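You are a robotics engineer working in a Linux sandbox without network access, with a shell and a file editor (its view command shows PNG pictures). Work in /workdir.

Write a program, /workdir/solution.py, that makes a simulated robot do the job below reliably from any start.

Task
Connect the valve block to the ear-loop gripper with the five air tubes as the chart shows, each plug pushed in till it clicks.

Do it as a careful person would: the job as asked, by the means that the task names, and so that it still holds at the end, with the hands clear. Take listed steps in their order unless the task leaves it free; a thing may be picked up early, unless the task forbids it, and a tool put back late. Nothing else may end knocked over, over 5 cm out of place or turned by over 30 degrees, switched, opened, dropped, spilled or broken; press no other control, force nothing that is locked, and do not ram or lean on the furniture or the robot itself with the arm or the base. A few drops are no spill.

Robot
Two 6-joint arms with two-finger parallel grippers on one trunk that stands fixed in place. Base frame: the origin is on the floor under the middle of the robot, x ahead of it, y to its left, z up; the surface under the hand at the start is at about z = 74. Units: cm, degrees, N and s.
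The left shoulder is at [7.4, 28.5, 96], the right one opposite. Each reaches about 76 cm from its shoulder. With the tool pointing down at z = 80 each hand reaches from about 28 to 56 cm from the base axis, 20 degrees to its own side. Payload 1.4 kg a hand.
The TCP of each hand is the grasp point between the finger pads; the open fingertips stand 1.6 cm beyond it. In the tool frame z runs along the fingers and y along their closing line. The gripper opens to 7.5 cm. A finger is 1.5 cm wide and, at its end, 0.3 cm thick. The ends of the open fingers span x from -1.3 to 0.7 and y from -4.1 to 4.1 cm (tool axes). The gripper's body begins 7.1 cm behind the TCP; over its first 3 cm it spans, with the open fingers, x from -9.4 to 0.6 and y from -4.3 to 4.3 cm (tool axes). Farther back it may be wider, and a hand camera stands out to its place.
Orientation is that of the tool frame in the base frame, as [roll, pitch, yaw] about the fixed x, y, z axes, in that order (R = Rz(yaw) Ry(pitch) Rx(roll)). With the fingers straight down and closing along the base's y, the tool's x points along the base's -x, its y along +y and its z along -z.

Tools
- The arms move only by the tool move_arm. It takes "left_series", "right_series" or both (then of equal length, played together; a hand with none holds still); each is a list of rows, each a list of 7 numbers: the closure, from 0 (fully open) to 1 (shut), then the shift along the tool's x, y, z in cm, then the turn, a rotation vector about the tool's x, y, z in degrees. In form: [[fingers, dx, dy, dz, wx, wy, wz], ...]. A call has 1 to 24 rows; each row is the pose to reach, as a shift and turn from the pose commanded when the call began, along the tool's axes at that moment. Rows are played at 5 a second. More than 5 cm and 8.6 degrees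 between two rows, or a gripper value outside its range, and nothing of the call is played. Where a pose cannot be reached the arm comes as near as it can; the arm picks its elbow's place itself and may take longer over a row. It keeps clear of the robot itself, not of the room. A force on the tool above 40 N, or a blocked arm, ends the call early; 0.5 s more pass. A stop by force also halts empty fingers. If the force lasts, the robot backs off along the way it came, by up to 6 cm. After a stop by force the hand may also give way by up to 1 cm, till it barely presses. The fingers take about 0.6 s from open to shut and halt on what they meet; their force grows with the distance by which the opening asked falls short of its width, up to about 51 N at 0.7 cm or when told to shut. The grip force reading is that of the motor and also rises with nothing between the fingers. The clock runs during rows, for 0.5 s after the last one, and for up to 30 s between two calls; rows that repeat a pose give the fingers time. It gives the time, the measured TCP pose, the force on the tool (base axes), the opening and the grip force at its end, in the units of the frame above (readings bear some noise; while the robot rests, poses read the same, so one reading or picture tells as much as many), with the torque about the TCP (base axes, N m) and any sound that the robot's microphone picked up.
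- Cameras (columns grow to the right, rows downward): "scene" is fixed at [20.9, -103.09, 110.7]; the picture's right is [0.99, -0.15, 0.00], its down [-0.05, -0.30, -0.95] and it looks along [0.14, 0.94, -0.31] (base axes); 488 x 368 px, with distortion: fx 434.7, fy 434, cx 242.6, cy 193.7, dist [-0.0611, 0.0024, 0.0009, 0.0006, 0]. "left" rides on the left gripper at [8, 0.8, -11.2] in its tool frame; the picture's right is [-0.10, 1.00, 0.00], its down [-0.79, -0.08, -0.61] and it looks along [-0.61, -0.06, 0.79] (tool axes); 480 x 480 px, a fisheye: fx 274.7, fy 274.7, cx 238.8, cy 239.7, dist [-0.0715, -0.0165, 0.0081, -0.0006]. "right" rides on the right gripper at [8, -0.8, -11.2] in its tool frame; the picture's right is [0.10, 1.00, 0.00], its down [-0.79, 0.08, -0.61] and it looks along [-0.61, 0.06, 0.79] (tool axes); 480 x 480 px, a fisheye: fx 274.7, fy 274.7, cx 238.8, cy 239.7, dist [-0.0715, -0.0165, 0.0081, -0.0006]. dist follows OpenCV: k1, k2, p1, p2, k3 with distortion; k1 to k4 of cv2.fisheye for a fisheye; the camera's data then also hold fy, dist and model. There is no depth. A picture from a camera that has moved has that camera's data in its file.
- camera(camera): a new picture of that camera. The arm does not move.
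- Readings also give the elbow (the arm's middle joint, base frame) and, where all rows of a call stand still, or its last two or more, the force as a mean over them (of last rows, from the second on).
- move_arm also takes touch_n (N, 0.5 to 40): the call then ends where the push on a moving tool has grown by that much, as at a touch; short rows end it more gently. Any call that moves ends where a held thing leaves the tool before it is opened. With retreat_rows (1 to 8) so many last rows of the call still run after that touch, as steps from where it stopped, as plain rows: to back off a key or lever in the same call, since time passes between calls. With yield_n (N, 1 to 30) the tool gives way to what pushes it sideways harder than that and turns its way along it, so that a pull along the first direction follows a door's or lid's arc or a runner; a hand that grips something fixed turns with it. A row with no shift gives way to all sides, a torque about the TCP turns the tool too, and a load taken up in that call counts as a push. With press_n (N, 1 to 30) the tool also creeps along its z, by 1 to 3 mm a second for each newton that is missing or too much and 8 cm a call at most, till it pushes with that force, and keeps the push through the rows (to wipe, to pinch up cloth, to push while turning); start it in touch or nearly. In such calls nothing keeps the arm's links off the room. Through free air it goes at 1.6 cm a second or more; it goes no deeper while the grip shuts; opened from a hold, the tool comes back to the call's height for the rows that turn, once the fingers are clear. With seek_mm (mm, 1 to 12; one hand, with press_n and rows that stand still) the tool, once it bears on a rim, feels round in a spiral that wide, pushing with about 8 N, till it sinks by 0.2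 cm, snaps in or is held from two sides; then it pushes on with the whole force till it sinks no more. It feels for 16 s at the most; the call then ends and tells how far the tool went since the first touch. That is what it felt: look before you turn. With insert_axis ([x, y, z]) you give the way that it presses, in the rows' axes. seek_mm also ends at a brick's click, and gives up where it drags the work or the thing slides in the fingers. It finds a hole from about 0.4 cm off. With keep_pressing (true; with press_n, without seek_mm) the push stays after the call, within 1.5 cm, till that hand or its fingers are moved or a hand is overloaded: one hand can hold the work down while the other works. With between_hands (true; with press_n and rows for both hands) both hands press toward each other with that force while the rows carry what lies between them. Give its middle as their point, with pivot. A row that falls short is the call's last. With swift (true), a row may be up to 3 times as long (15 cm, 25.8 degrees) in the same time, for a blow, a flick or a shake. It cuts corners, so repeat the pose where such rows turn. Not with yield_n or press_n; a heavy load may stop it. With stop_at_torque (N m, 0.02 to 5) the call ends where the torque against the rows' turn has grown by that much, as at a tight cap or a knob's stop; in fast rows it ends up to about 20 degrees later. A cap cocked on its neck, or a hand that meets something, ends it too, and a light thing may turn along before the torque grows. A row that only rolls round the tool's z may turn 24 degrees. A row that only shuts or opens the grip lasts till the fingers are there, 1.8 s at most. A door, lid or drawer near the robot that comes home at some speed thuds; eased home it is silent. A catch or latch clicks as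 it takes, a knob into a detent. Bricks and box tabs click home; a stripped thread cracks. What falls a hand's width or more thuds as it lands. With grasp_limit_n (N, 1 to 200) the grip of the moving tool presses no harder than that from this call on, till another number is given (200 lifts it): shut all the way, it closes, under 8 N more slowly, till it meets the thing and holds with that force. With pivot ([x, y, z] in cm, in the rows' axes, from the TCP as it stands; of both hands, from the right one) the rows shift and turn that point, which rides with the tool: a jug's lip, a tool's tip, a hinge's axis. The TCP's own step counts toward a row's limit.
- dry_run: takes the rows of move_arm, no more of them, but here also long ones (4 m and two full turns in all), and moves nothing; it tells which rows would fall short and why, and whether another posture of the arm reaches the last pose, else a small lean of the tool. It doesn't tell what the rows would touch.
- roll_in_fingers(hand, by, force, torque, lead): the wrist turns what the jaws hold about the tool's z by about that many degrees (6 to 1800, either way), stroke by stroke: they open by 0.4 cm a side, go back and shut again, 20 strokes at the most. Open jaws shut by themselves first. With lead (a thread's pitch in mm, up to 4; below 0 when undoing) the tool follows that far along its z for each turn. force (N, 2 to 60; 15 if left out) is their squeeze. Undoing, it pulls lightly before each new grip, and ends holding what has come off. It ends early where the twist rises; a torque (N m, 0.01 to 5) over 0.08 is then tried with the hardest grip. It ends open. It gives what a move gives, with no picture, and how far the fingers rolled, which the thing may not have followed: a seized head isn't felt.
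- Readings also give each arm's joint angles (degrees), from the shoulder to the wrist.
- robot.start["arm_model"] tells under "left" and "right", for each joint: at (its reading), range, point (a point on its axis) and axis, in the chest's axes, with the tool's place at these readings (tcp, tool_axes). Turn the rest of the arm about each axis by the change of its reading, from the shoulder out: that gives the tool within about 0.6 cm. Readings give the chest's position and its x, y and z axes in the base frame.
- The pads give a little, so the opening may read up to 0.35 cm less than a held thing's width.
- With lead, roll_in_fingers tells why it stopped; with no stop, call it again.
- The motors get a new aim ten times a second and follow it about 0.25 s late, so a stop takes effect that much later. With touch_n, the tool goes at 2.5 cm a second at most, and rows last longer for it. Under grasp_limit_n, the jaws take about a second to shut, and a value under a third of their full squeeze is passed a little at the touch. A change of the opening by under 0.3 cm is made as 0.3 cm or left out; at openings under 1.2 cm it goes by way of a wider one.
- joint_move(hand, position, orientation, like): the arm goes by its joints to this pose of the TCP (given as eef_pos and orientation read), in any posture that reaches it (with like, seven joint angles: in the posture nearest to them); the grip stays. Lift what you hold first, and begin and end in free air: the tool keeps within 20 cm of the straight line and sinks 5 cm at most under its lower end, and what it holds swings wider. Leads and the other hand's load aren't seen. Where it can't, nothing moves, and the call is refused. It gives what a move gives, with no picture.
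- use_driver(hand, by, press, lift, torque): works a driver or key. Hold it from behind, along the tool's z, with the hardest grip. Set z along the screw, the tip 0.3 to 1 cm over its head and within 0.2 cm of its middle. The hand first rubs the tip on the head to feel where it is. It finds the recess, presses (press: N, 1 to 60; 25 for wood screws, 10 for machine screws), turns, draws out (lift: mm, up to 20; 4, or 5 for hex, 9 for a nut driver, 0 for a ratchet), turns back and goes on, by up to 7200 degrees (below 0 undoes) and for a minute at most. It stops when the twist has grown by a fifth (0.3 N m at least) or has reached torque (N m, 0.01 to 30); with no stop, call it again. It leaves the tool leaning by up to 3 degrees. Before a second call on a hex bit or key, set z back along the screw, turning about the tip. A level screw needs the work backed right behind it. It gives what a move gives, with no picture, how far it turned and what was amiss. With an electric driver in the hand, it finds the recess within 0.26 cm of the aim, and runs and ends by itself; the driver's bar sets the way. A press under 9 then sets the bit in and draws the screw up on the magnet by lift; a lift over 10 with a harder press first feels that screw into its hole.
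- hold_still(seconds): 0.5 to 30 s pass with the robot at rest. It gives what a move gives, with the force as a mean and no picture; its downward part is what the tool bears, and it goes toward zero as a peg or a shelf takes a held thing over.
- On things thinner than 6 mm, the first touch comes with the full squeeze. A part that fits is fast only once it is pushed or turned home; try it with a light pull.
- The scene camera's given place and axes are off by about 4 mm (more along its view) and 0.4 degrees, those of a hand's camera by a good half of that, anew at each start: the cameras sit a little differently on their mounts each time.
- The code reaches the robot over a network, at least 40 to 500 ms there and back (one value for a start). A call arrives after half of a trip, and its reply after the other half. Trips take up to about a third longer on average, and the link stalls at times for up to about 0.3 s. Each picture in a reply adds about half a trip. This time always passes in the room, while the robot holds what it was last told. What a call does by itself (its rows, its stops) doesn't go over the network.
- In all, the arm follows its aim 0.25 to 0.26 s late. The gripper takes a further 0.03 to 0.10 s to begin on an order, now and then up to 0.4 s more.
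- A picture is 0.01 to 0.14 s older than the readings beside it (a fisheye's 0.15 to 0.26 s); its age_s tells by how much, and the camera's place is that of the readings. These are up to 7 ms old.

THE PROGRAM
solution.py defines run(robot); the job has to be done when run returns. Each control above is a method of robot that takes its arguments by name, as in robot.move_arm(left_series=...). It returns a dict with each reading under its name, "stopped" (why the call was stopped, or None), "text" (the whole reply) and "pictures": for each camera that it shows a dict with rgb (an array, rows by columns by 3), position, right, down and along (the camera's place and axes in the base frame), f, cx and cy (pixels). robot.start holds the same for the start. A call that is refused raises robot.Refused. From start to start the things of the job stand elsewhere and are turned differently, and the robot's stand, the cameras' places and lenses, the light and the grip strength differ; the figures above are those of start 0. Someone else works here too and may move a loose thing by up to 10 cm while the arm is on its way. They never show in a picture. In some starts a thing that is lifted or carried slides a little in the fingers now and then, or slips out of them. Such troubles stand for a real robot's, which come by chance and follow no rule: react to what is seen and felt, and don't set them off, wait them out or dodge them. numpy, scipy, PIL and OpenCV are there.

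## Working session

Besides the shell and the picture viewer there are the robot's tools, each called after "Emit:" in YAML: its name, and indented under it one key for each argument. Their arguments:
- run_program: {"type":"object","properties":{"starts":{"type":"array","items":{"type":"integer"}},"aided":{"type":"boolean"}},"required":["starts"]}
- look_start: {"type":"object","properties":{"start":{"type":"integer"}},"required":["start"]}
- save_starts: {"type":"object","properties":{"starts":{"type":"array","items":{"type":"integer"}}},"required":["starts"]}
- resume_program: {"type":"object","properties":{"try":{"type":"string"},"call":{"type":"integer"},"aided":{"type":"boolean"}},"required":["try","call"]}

Start 0 reads:
t: 0.0
left_eef_pos: [27.26, 2.39, 97.26]
left_orientation: [-179.8, 0.5, 179.9]
left_contact_force: [-0.2, -1.1, 0.3]
left_moment: [0.0, 0.0, -0.01]
left_grip_width: 7.5
left_grasp_force: 0.1
left_joint angles: [47.2, 22.9, 0.0, 78.5, 78.1, 90.2, 47.1]
left_elbow: [14.3, 21.0, 120.29]
right_eef_pos: [26.79, -28.86, 101.04]
right_orientation: [179.6, 0.0, -179.9]
right_contact_force: [0.2, -0.6, -0.6]
right_moment: [0.01, 0.02, -0.01]
right_grip_width: 7.5
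right_grasp_force: 0.1
right_joint angles: [2.3, -4.1, 0.0, 101.6, 82.5, 89.6, 2.2]
right_elbow: [6.12, -30.0, 122.29]
chest position: [-0.02, -0.01, 96.01]
chest axes: [[1.0, 0.0004, 0.0], [-0.0004, 1.0, 0.0], [0.0, 0.0, 1.0]]
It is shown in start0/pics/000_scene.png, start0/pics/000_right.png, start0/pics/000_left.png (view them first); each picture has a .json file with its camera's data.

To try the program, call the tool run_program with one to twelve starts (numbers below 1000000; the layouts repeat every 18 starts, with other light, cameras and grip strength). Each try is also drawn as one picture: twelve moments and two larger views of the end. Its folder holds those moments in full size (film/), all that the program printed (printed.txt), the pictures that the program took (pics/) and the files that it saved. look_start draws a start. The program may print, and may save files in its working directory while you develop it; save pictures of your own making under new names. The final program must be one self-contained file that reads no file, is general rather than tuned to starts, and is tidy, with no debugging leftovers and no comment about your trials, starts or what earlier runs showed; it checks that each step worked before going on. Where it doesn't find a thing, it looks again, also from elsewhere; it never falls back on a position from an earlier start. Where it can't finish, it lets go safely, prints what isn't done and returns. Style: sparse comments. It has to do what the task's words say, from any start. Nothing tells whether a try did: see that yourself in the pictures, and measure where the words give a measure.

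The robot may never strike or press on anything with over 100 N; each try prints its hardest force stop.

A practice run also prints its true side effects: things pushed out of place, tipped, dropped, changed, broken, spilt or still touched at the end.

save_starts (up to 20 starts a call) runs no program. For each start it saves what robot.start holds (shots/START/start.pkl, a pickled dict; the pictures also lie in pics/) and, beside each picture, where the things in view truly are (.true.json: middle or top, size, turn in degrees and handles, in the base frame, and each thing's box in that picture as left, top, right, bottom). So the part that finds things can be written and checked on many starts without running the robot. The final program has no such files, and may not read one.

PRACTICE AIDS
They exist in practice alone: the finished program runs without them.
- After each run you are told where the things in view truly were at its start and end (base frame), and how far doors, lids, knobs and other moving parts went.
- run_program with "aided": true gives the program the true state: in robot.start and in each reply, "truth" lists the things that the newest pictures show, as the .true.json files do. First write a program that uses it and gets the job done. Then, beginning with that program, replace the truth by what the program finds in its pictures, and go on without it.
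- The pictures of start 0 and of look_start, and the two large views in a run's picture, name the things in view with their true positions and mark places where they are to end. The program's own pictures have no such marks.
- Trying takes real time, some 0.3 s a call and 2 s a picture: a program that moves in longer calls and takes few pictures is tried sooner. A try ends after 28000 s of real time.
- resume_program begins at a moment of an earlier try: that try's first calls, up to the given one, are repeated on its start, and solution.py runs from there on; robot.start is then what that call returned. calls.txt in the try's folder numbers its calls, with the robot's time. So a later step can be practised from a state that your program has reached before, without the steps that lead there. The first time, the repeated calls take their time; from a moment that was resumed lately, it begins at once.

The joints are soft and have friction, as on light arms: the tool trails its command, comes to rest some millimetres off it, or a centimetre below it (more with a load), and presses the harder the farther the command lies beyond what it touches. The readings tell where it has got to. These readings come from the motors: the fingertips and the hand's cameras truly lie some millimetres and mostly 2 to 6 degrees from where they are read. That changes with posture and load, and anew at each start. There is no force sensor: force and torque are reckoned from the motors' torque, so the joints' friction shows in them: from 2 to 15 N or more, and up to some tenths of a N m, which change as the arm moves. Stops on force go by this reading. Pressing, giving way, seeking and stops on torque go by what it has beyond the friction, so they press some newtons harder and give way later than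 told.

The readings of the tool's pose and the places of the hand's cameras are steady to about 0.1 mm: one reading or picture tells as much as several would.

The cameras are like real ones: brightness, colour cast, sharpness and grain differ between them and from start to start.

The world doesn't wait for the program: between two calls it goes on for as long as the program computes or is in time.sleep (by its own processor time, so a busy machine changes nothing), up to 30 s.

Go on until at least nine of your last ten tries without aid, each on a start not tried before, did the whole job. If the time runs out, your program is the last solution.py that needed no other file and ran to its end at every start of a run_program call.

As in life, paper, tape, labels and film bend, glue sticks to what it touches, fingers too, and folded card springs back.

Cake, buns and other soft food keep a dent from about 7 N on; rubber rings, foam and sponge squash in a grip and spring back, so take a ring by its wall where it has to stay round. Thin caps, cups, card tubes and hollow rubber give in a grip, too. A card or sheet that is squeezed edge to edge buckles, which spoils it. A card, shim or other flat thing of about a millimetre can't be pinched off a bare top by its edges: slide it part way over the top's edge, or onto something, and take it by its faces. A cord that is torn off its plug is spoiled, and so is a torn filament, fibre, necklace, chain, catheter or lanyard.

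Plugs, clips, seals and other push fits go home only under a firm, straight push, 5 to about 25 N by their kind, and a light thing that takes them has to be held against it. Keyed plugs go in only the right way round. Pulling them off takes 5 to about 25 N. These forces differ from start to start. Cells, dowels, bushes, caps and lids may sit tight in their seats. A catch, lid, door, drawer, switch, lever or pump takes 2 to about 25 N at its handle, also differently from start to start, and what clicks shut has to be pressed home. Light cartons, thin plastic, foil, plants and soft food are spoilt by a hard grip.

```bash
cd /workdir; ls -laR . | head -50; cat start0/pics/*.json; nproc; free -g; python3 -V; pip list 2>/dev/null
```

```text
.:
total 16
drwxr-xr-x  4 agent agent 4096 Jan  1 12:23 .
drwxr-xr-x 22 root  root  4096 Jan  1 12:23 ..
drwxr-xr-x  2 agent agent 4096 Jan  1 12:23 pics
drwxr-xr-x  3 agent agent 4096 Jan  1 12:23 start0

./pics:
total 8
drwxr-xr-x 2 agent agent 4096 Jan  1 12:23 .
drwxr-xr-x 4 agent agent 4096 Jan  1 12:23 ..

./start0:
total 12
drwxr-xr-x 3 agent agent 4096 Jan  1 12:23 .
drwxr-xr-x 4 agent agent 4096 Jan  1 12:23 ..
drwxr-xr-x 2 agent agent 4096 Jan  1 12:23 pics

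./start0/pics:
total 920
drwxr-xr-x 2 agent agent   4096 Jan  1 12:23 .
drwxr-xr-x 3 agent agent   4096 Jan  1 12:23 ..
-rw-r--r-- 1 agent agent    275 Jan  1  1970 000_left.json
-rw-r--r-- 1 agent agent 310409 Jan  1  1970 000_left.png
-rw-r--r-- 1 agent agent    272 Jan  1  1970 000_right.json
-rw-r--r-- 1 agent agent 313341 Jan  1  1970 000_right.png
-rw-r--r-- 1 agent agent    273 Jan  1  1970 000_scene.json
-rw-r--r-- 1 agent agent 293123 Jan  1  1970 000_scene.png
{"position": [19.18, 3.19, 108.33], "right": [0.1003, 0.9949, -0.0041], "down": [0.7818, -0.0763, 0.6187], "along": [0.6154, -0.0653, -0.7856], "f": 274.7, "cx": 238.8, "cy": 239.7, "fy": 274.7, "dist": [-0.0715, -0.0165, 0.0081, -0.0006], "model": "fisheye", "age_s": 0.242}{"position": [18.95, -29.7, 112.13], "right": [-0.0992, 0.995, 0.0054], "down": [0.7874, 0.0753, 0.6117], "along": [0.6083, 0.0649, -0.7911], "f": 274.7, "cx": 238.8, "cy": 239.7, "fy": 274.7, "dist": [-0.0715, -0.0165, 0.0081, -0.0006], "model": "fisheye", "age_s": 0.21}{"position": [20.9, -103.09, 110.7], "right": [0.9889, -0.1488, 0.0], "down": [-0.0456, -0.3032, -0.9518], "along": [0.1416, 0.9413, -0.3066], "f": 434.7, "cx": 242.6, "cy": 193.7, "fy": 434.0, "dist": [-0.0611, 0.0024, 0.0009, 0.0006, 0], "model": "radial", "age_s": 0.06}2
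               total        used        free      shared  buff/cache   available
Mem:               3           0           3           0           0           3
Swap:              0           0           0
Python 3.13.15
```

View /workdir/start0/pics/000_scene.png

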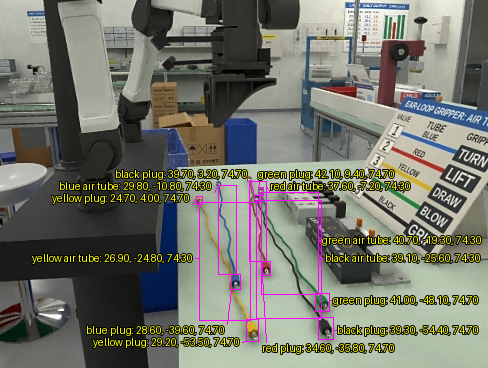

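View /workdir/start0/pics/000_right.png

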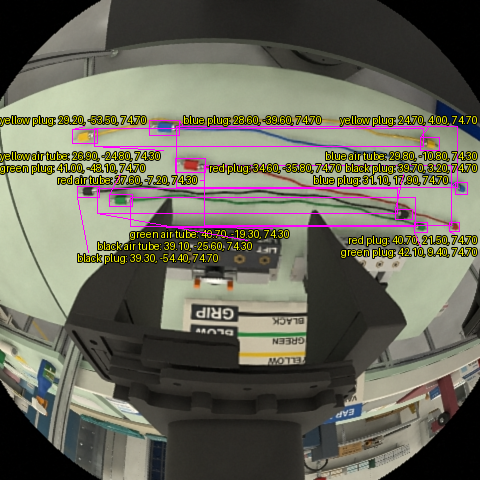

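View /workdir/start0/pics/000_left.png

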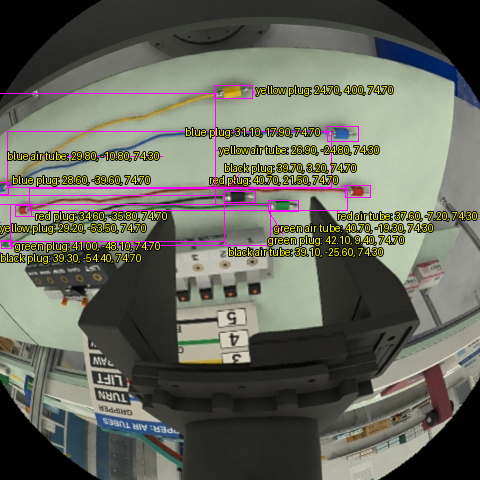

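Emit:
save_starts:
  starts: [0,1,2,3,4,5,6,7,8,9,10,11,12,13,14,15,16,17]

```text
shots/0: start.pkl, pics/000_scene.true.json, pics/000_right.true.json, pics/000_left.true.json
shots/1: start.pkl, pics/000_scene.true.json, pics/000_right.true.json, pics/000_left.true.json
shots/2: start.pkl, pics/000_scene.true.json, pics/000_right.true.json, pics/000_left.true.json
shots/3: start.pkl, pics/000_scene.true.json, pics/000_right.true.json, pics/000_left.true.json
shots/4: start.pkl, pics/000_scene.true.json, pics/000_right.true.json, pics/000_left.true.json
shots/5: start.pkl, pics/000_scene.true.json, pics/000_right.true.json, pics/000_left.true.json
shots/6: start.pkl, pics/000_scene.true.json, pics/000_right.true.json, pics/000_left.true.json
shots/7: start.pkl, pics/000_scene.true.json, pics/000_right.true.json, pics/000_left.true.json
shots/8: start.pkl, pics/000_scene.true.json, pics/000_right.true.json, pics/000_left.true.json
shots/9: start.pkl, pics/000_scene.true.json, pics/000_right.true.json, pics/000_left.true.json
shots/10: start.pkl, pics/000_scene.true.json, pics/000_right.true.json, pics/000_left.true.json
shots/11: start.pkl, pics/000_scene.true.json, pics/000_right.true.json, pics/000_left.true.json
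shots/12: start.pkl, pics/000_scene.true.json, pics/000_right.true.json, pics/000_left.true.json
shots/13: start.pkl, pics/000_scene.true.json, pics/000_right.true.json, pics/000_left.true.json
shots/14: start.pkl, pics/000_scene.true.json, pics/000_right.true.json, pics/000_left.true.json
shots/15: start.pkl, pics/000_scene.true.json, pics/000_right.true.json, pics/000_left.true.json
shots/16: start.pkl, pics/000_scene.true.json, pics/000_right.true.json, pics/000_left.true.json
shots/17: start.pkl, pics/000_scene.true.json, pics/000_right.true.json, pics/000_left.true.json
```

```bash
cd /workdir; ls -R shots/0; cat shots/0/pics/000_scene.true.json; echo; python3 -c "
import pickle
d=pickle.load(open('shots/0/start.pkl','rb'))
for k,v in d.items():
    if k=='pictures':
        for c,p in v.items(): print(c,{a:(b if a!='rgb' else b.shape) for a,b in p.items()})
    else: print(k,repr(v))
import cv2,scipy,numpy;print(cv2.__version__,scipy.__version__,numpy.__version__)
"; python3 -c "import matplotlib" ; python3 -c "import torch"; python3 -c "import sklearn"; python3 -c "import numba"; which gcc g++ cc
```

```text
shots/0:
pics
start.pkl

shots/0/pics:
000_left.json
000_left.png
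000_left.true.json
000_right.json
000_right.png
000_right.true.json
000_scene.json
000_scene.png
000_scene.true.json
{"time_s": 0.0, "things": [{"name": "blue air tube", "centre": [29.8, -10.8, 74.3], "corners": [[28.8, -37.3, 74.7], [28.8, -37.3, 74.7], [31.0, 15.6, 74.7], [31.0, 15.6, 74.7]], "top_z": 74.7, "box": [218, 185, 236, 274]}, {"name": "blue plug", "centre": [31.1, 17.9, 74.7], "size": [1.6, 1.4, 4.2], "yaw": -3.0, "tilt": 90, "foot_top_z": [73.7, 75.7]}, {"name": "blue plug", "centre": [28.6, -39.6, 74.7], "size": [1.6, 1.4, 4.2], "yaw": -4.0, "tilt": 90, "foot_top_z": [73.7, 75.7], "box": [231, 274, 240, 289]}, {"name": "red air tube", "centre": [37.6, -7.2, 74.3], "corners": [[34.8, -33.5, 74.7], [34.8, -33.5, 74.7], [40.5, 19.2, 74.7], [40.5, 19.2, 74.7]], "top_z": 74.7, "box": [249, 181, 266, 261]}, {"name": "red plug", "centre": [40.7, 21.5, 74.7], "size": [1.6, 1.4, 4.2], "yaw": -6.0, "tilt": 90, "foot_top_z": [73.7, 75.7]}, {"name": "red plug", "centre": [34.6, -35.8, 74.7], "size": [1.6, 1.4, 4.2], "yaw": -6.0, "tilt": 90, "foot_top_z": [73.7, 75.7], "box": [262, 261, 270, 275]}, {"name": "yellow air tube", "centre": [26.9, -24.8, 74.3], "corners": [[24.8, 1.7, 74.7], [29.0, -51.2, 74.7], [29.0, -51.2, 74.7], [24.8, 1.7, 74.7]], "top_z": 74.7, "box": [199, 202, 250, 320]}, {"name": "yellow plug", "centre": [24.7, 4.0, 74.7], "size": [1.6, 1.4, 4.2], "yaw": 5.0, "tilt": 90, "foot_top_z": [73.7, 75.7], "box": [196, 196, 202, 204]}, {"name": "yellow plug", "centre": [29.2, -53.5, 74.7], "size": [1.6, 1.4, 4.2], "yaw": 4.0, "tilt": 90, "foot_top_z": [73.7, 75.7], "box": [246, 319, 258, 341]}, {"name": "green air tube", "centre": [40.7, -19.3, 74.3], "corners": [[41.8, 7.2, 74.7], [41.0, -45.8, 74.7], [41.0, -45.8, 74.7], [41.8, 7.2, 74.7]], "top_z": 74.7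, "box": [261, 192, 318, 294]}, {"name": "green plug", "centre": [42.1, 9.4, 74.7], "size": [1.6, 1.4, 4.2], "yaw": -7.0, "tilt": 90, "foot_top_z": [73.7, 75.7], "box": [258, 187, 263, 195]}, {"name": "green plug", "centre": [41.0, -48.1, 74.7], "size": [1.6, 1.4, 4.2], "yaw": 1.0, "tilt": 90, "foot_top_z": [73.7, 75.7], "box": [315, 293, 329, 311]}, {"name": "black air tube", "centre": [39.1, -25.6, 74.3], "corners": [[39.6, 0.9, 74.7], [39.3, -52.1, 74.7], [39.3, -52.1, 74.7], [39.6, 0.9, 74.7]], "top_z": 74.7, "box": [256, 200, 321, 318]}, {"name": "black plug", "centre": [39.7, 3.2, 74.7], "size": [1.6, 1.4, 4.2], "yaw": -4.0, "tilt": 90, "foot_top_z": [73.7, 75.7], "box": [254, 195, 259, 202]}, {"name": "black plug", "centre": [39.3, -54.4, 74.7], "size": [1.6, 1.4, 4.2], "yaw": 0.0, "tilt": 90, "foot_top_z": [73.7, 75.7], "box": [318, 317, 333, 339]}]}
stopped None
text 't: 0.0\nleft_eef_pos: [27.26, 2.39, 97.26]\nleft_orientation: [-179.8, 0.5, 179.9]\nleft_contact_force: [-0.2, -1.1, 0.3]\nleft_moment: [0.0, 0.0, -0.01]\nleft_grip_width: 7.5\nleft_grasp_force: 0.1\nleft_joint angles: [47.2, 22.9, 0.0, 78.5, 78.1, 90.2, 47.1]\nleft_elbow: [14.3, 21.0, 120.29]\nright_eef_pos: [26.79, -28.86, 101.04]\nright_orientation: [179.6, 0.0, -179.9]\nright_contact_force: [0.2, -0.6, -0.6]\nright_moment: [0.01, 0.02, -0.01]\nright_grip_width: 7.5\nright_grasp_force: 0.1\nright_joint angles: [2.3, -4.1, 0.0, 101.6, 82.5, 89.6, 2.2]\nright_elbow: [6.12, -30.0, 122.29]\nchest position: [-0.02, -0.01, 96.01]\nchest axes: [[1.0, 0.0004, 0.0], [-0.0004, 1.0, 0.0], [0.0, 0.0, 1.0]]'
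t 0.0
left_eef_pos [27.26, 2.39, 97.26]
left_orientation [-179.8, 0.5, 179.9]
left_contact_force [-0.2, -1.1, 0.3]
left_moment [0.0, 0.0, -0.01]
left_grip_width 7.5
left_grasp_force 0.1
left_joint angles [47.2, 22.9, 0.0, 78.5, 78.1, 90.2, 47.1]
left_elbow [14.3, 21.0, 120.29]
right_eef_pos [26.79, -28.86, 101.04]
right_orientation [179.6, 0.0, -179.9]
right_contact_force [0.2, -0.6, -0.6]
right_moment [0.01, 0.02, -0.01]
right_grip_width 7.5
right_grasp_force 0.1
right_joint angles [2.3, -4.1, 0.0, 101.6, 82.5, 89.6, 2.2]
right_elbow [6.12, -30.0, 122.29]
chest position [-0.02, -0.01, 96.01]
chest axes [[1.0, 0.0004, 0.0], [-0.0004, 1.0, 0.0], [0.0, 0.0, 1.0]]
scene {'position': array([  20.9 , -103.09,  110.7 ]), 'right': array([ 0.9889, -0.1488,  0.    ]), 'down': array([-0.0456, -0.3032, -0.9518]), 'along': array([ 0.1416,  0.9413, -0.3066]), 'f': 434.7, 'cx': 242.6, 'cy': 193.7, 'fy': 434.0, 'dist': array([-0.0611,  0.0024,  0.0009,  0.0006,  0.    ]), 'model': 'radial', 'age_s': 0.06, 'rgb': (368, 488, 3)}
right {'position': array([ 18.95, -29.7 , 112.13]), 'right': array([-0.0992,  0.995 ,  0.0054]), 'down': array([0.7874, 0.0753, 0.6117]), 'along': array([ 0.6083,  0.0649, -0.7911]), 'f': 274.7, 'cx': 238.8, 'cy': 239.7, 'fy': 274.7, 'dist': array([-0.0715, -0.0165,  0.0081, -0.0006]), 'model': 'fisheye', 'age_s': 0.21, 'rgb': (480, 480, 3)}
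left {'position': array([ 19.18,   3.19, 108.33]), 'right': array([ 0.1003,  0.9949, -0.0041]), 'down': array([ 0.7818, -0.0763,  0.6187]), 'along': array([ 0.6154, -0.0653, -0.7856]), 'f': 274.7, 'cx': 238.8, 'cy': 239.7, 'fy': 274.7, 'dist': array([-0.0715, -0.0165,  0.0081, -0.0006]), 'model': 'fisheye', 'age_s': 0.242, 'rgb': (480, 480, 3)}
arm_model {'left': {'at': [47.22, 22.94, 0.0, 78.51, 78.07, 90.24, 47.06], 'range': [[-148.0, 173.0], [-88.0, 118.0], [0.0, 0.0], [2.0, 175.0], [-88.0, 88.0], [2.0, 178.0], [-118.0, 118.0]], 'point': [[6.0, 30.0, -4.09], [7.36, 28.53, 0.0], [7.36, 28.53, 0.0], [14.35, 20.98, 24.31], [31.46, 2.48, 25.33], [34.19, -0.46, 17.96], [31.54, 2.42, 14.4]], 'axis': [[0.0, 0.0, -1.0], [0.734, 0.6792, 0.0], [0.0, 0.0, 0.0], [0.734, 0.6792, 0.0], [0.734, 0.6792, 0.0], [0.6792, -0.7339, 0.0083], [-0.0086, 0.0033, 1.0]], 'slides': [False, False, False, False, False, False, False], 'tcp': [27.25, 2.39, 1.26], 'tool_axes': [[-1.0, 0.0027, -0.0086], [0.0028, 1.0, -0.0032], [0.0086, -0.0033, -1.0]]}, 'right': {'at': [2.29, -4.09, 0.0, 101.59, 82.48, 89.59, 2.2], 'range': [[-148.0, 173.0], [-88.0, 118.0], [0.0, 0.0], [2.0, 175.0], [-88.0, 88.0], [2.0, 178.0], [-118.0, 118.0]], 'point': [[6.0, -30.0, -4.09], [8.0, -29.92, 0.0], [8.0, -29.92, 0.0], [6.12, -29.99, 26.33], [31.17, -28.99, 29.08], [35.12, -28.84, 21.68], [31.17, -28.97, 18.15]], 'axis': [[0.0, 0.0, 1.0], [-0.0399, 0.9992, 0.0], [0.0, 0.0, 0.0], [-0.0399, 0.9992, 0.0], [-0.0399, 0.9992, 0.0], [-0.9992, -0.0399, -0.0003], [0.0001, 0.0072, -1.0]], 'slides': [False, False, False, False, False, False, False], 'tcp': [26.77, -28.88, 5.05], 'tool_axes': [[-1.0, -0.0015, -0.0001], [-0.0015, 1.0, 0.0072], [0.0001, 0.0072, -1.0]]}}
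4.12.0 1.16.1 2.3.5Traceback (most recent call last):
  File "<string>", line 1, in <module>
    import matplotlib
ModuleNotFoundError: No module named 'matplotlib'
Traceback (most recent call last):
  File "<string>", line 1, in <module>
    import torch
ModuleNotFoundError: No module named 'torch'
Traceback (most recent call last):
  File "<string>", line 1, in <module>
    import sklearn
ModuleNotFoundError: No module named 'sklearn'
Traceback (most recent call last):
  File "<string>", line 1, in <module>
    import numba
ModuleNotFoundError: No module named 'numba'
which: no gcc in (/usr/local/sbin:/usr/local/bin:/usr/sbin:/usr/bin:/sbin:/bin)
which: no g++ in (/usr/local/sbin:/usr/local/bin:/usr/sbin:/usr/bin:/sbin:/bin)
which: no cc in (/usr/local/sbin:/usr/local/bin:/usr/sbin:/usr/bin:/sbin:/bin)
```

```bash
cd /workdir; mkdir -p v; cat > mont.py <<'E'
import sys,cv2,numpy as np
def mont(files,out,cols,scale=1.0,crop=None):
    ims=[]
    for f in files:
        im=cv2.imread(f) if isinstance(f,str) else f
        if crop: im=im[crop[1]:crop[3],crop[0]:crop[2]]
        im=cv2.resize(im,None,fx=scale,fy=scale,interpolation=cv2.INTER_CUBIC)
        if isinstance(f,str): cv2.putText(im,'/'.join(f.split('/')[-3::2]),(3,12),0,0.4,(0,255,255),1)
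        ims.append(im)
    h=max(i.shape[0] for i in ims);w=max(i.shape[1] for i in ims)
    rows=(len(ims)+cols-1)//cols
    M=np.zeros((rows*h,cols*w,3),np.uint8)
    for k,i in enumerate(ims): M[k//cols*h:k//cols*h+i.shape[0],k%cols*w:k%cols*w+i.shape[1]]=i
    cv2.imwrite(out,M)
if __name__=='__main__':
    mont(sys.argv[4:],sys.argv[1],int(sys.argv[2]),float(sys.argv[3]))
E
python3 mont.py v/a.png 3 1 shots/{0..8}/pics/000_scene.png;python3 mont.py v/b.png 3 1 shots/{9..17}/pics/000_scene.png; python3 mont.py v/c.png 1 3 shots/0/pics/000_scene.png; python3 mont.py v/d.png 2 2 shots/0/pics/000_{right,left}.png
```

```text
(no output)
```

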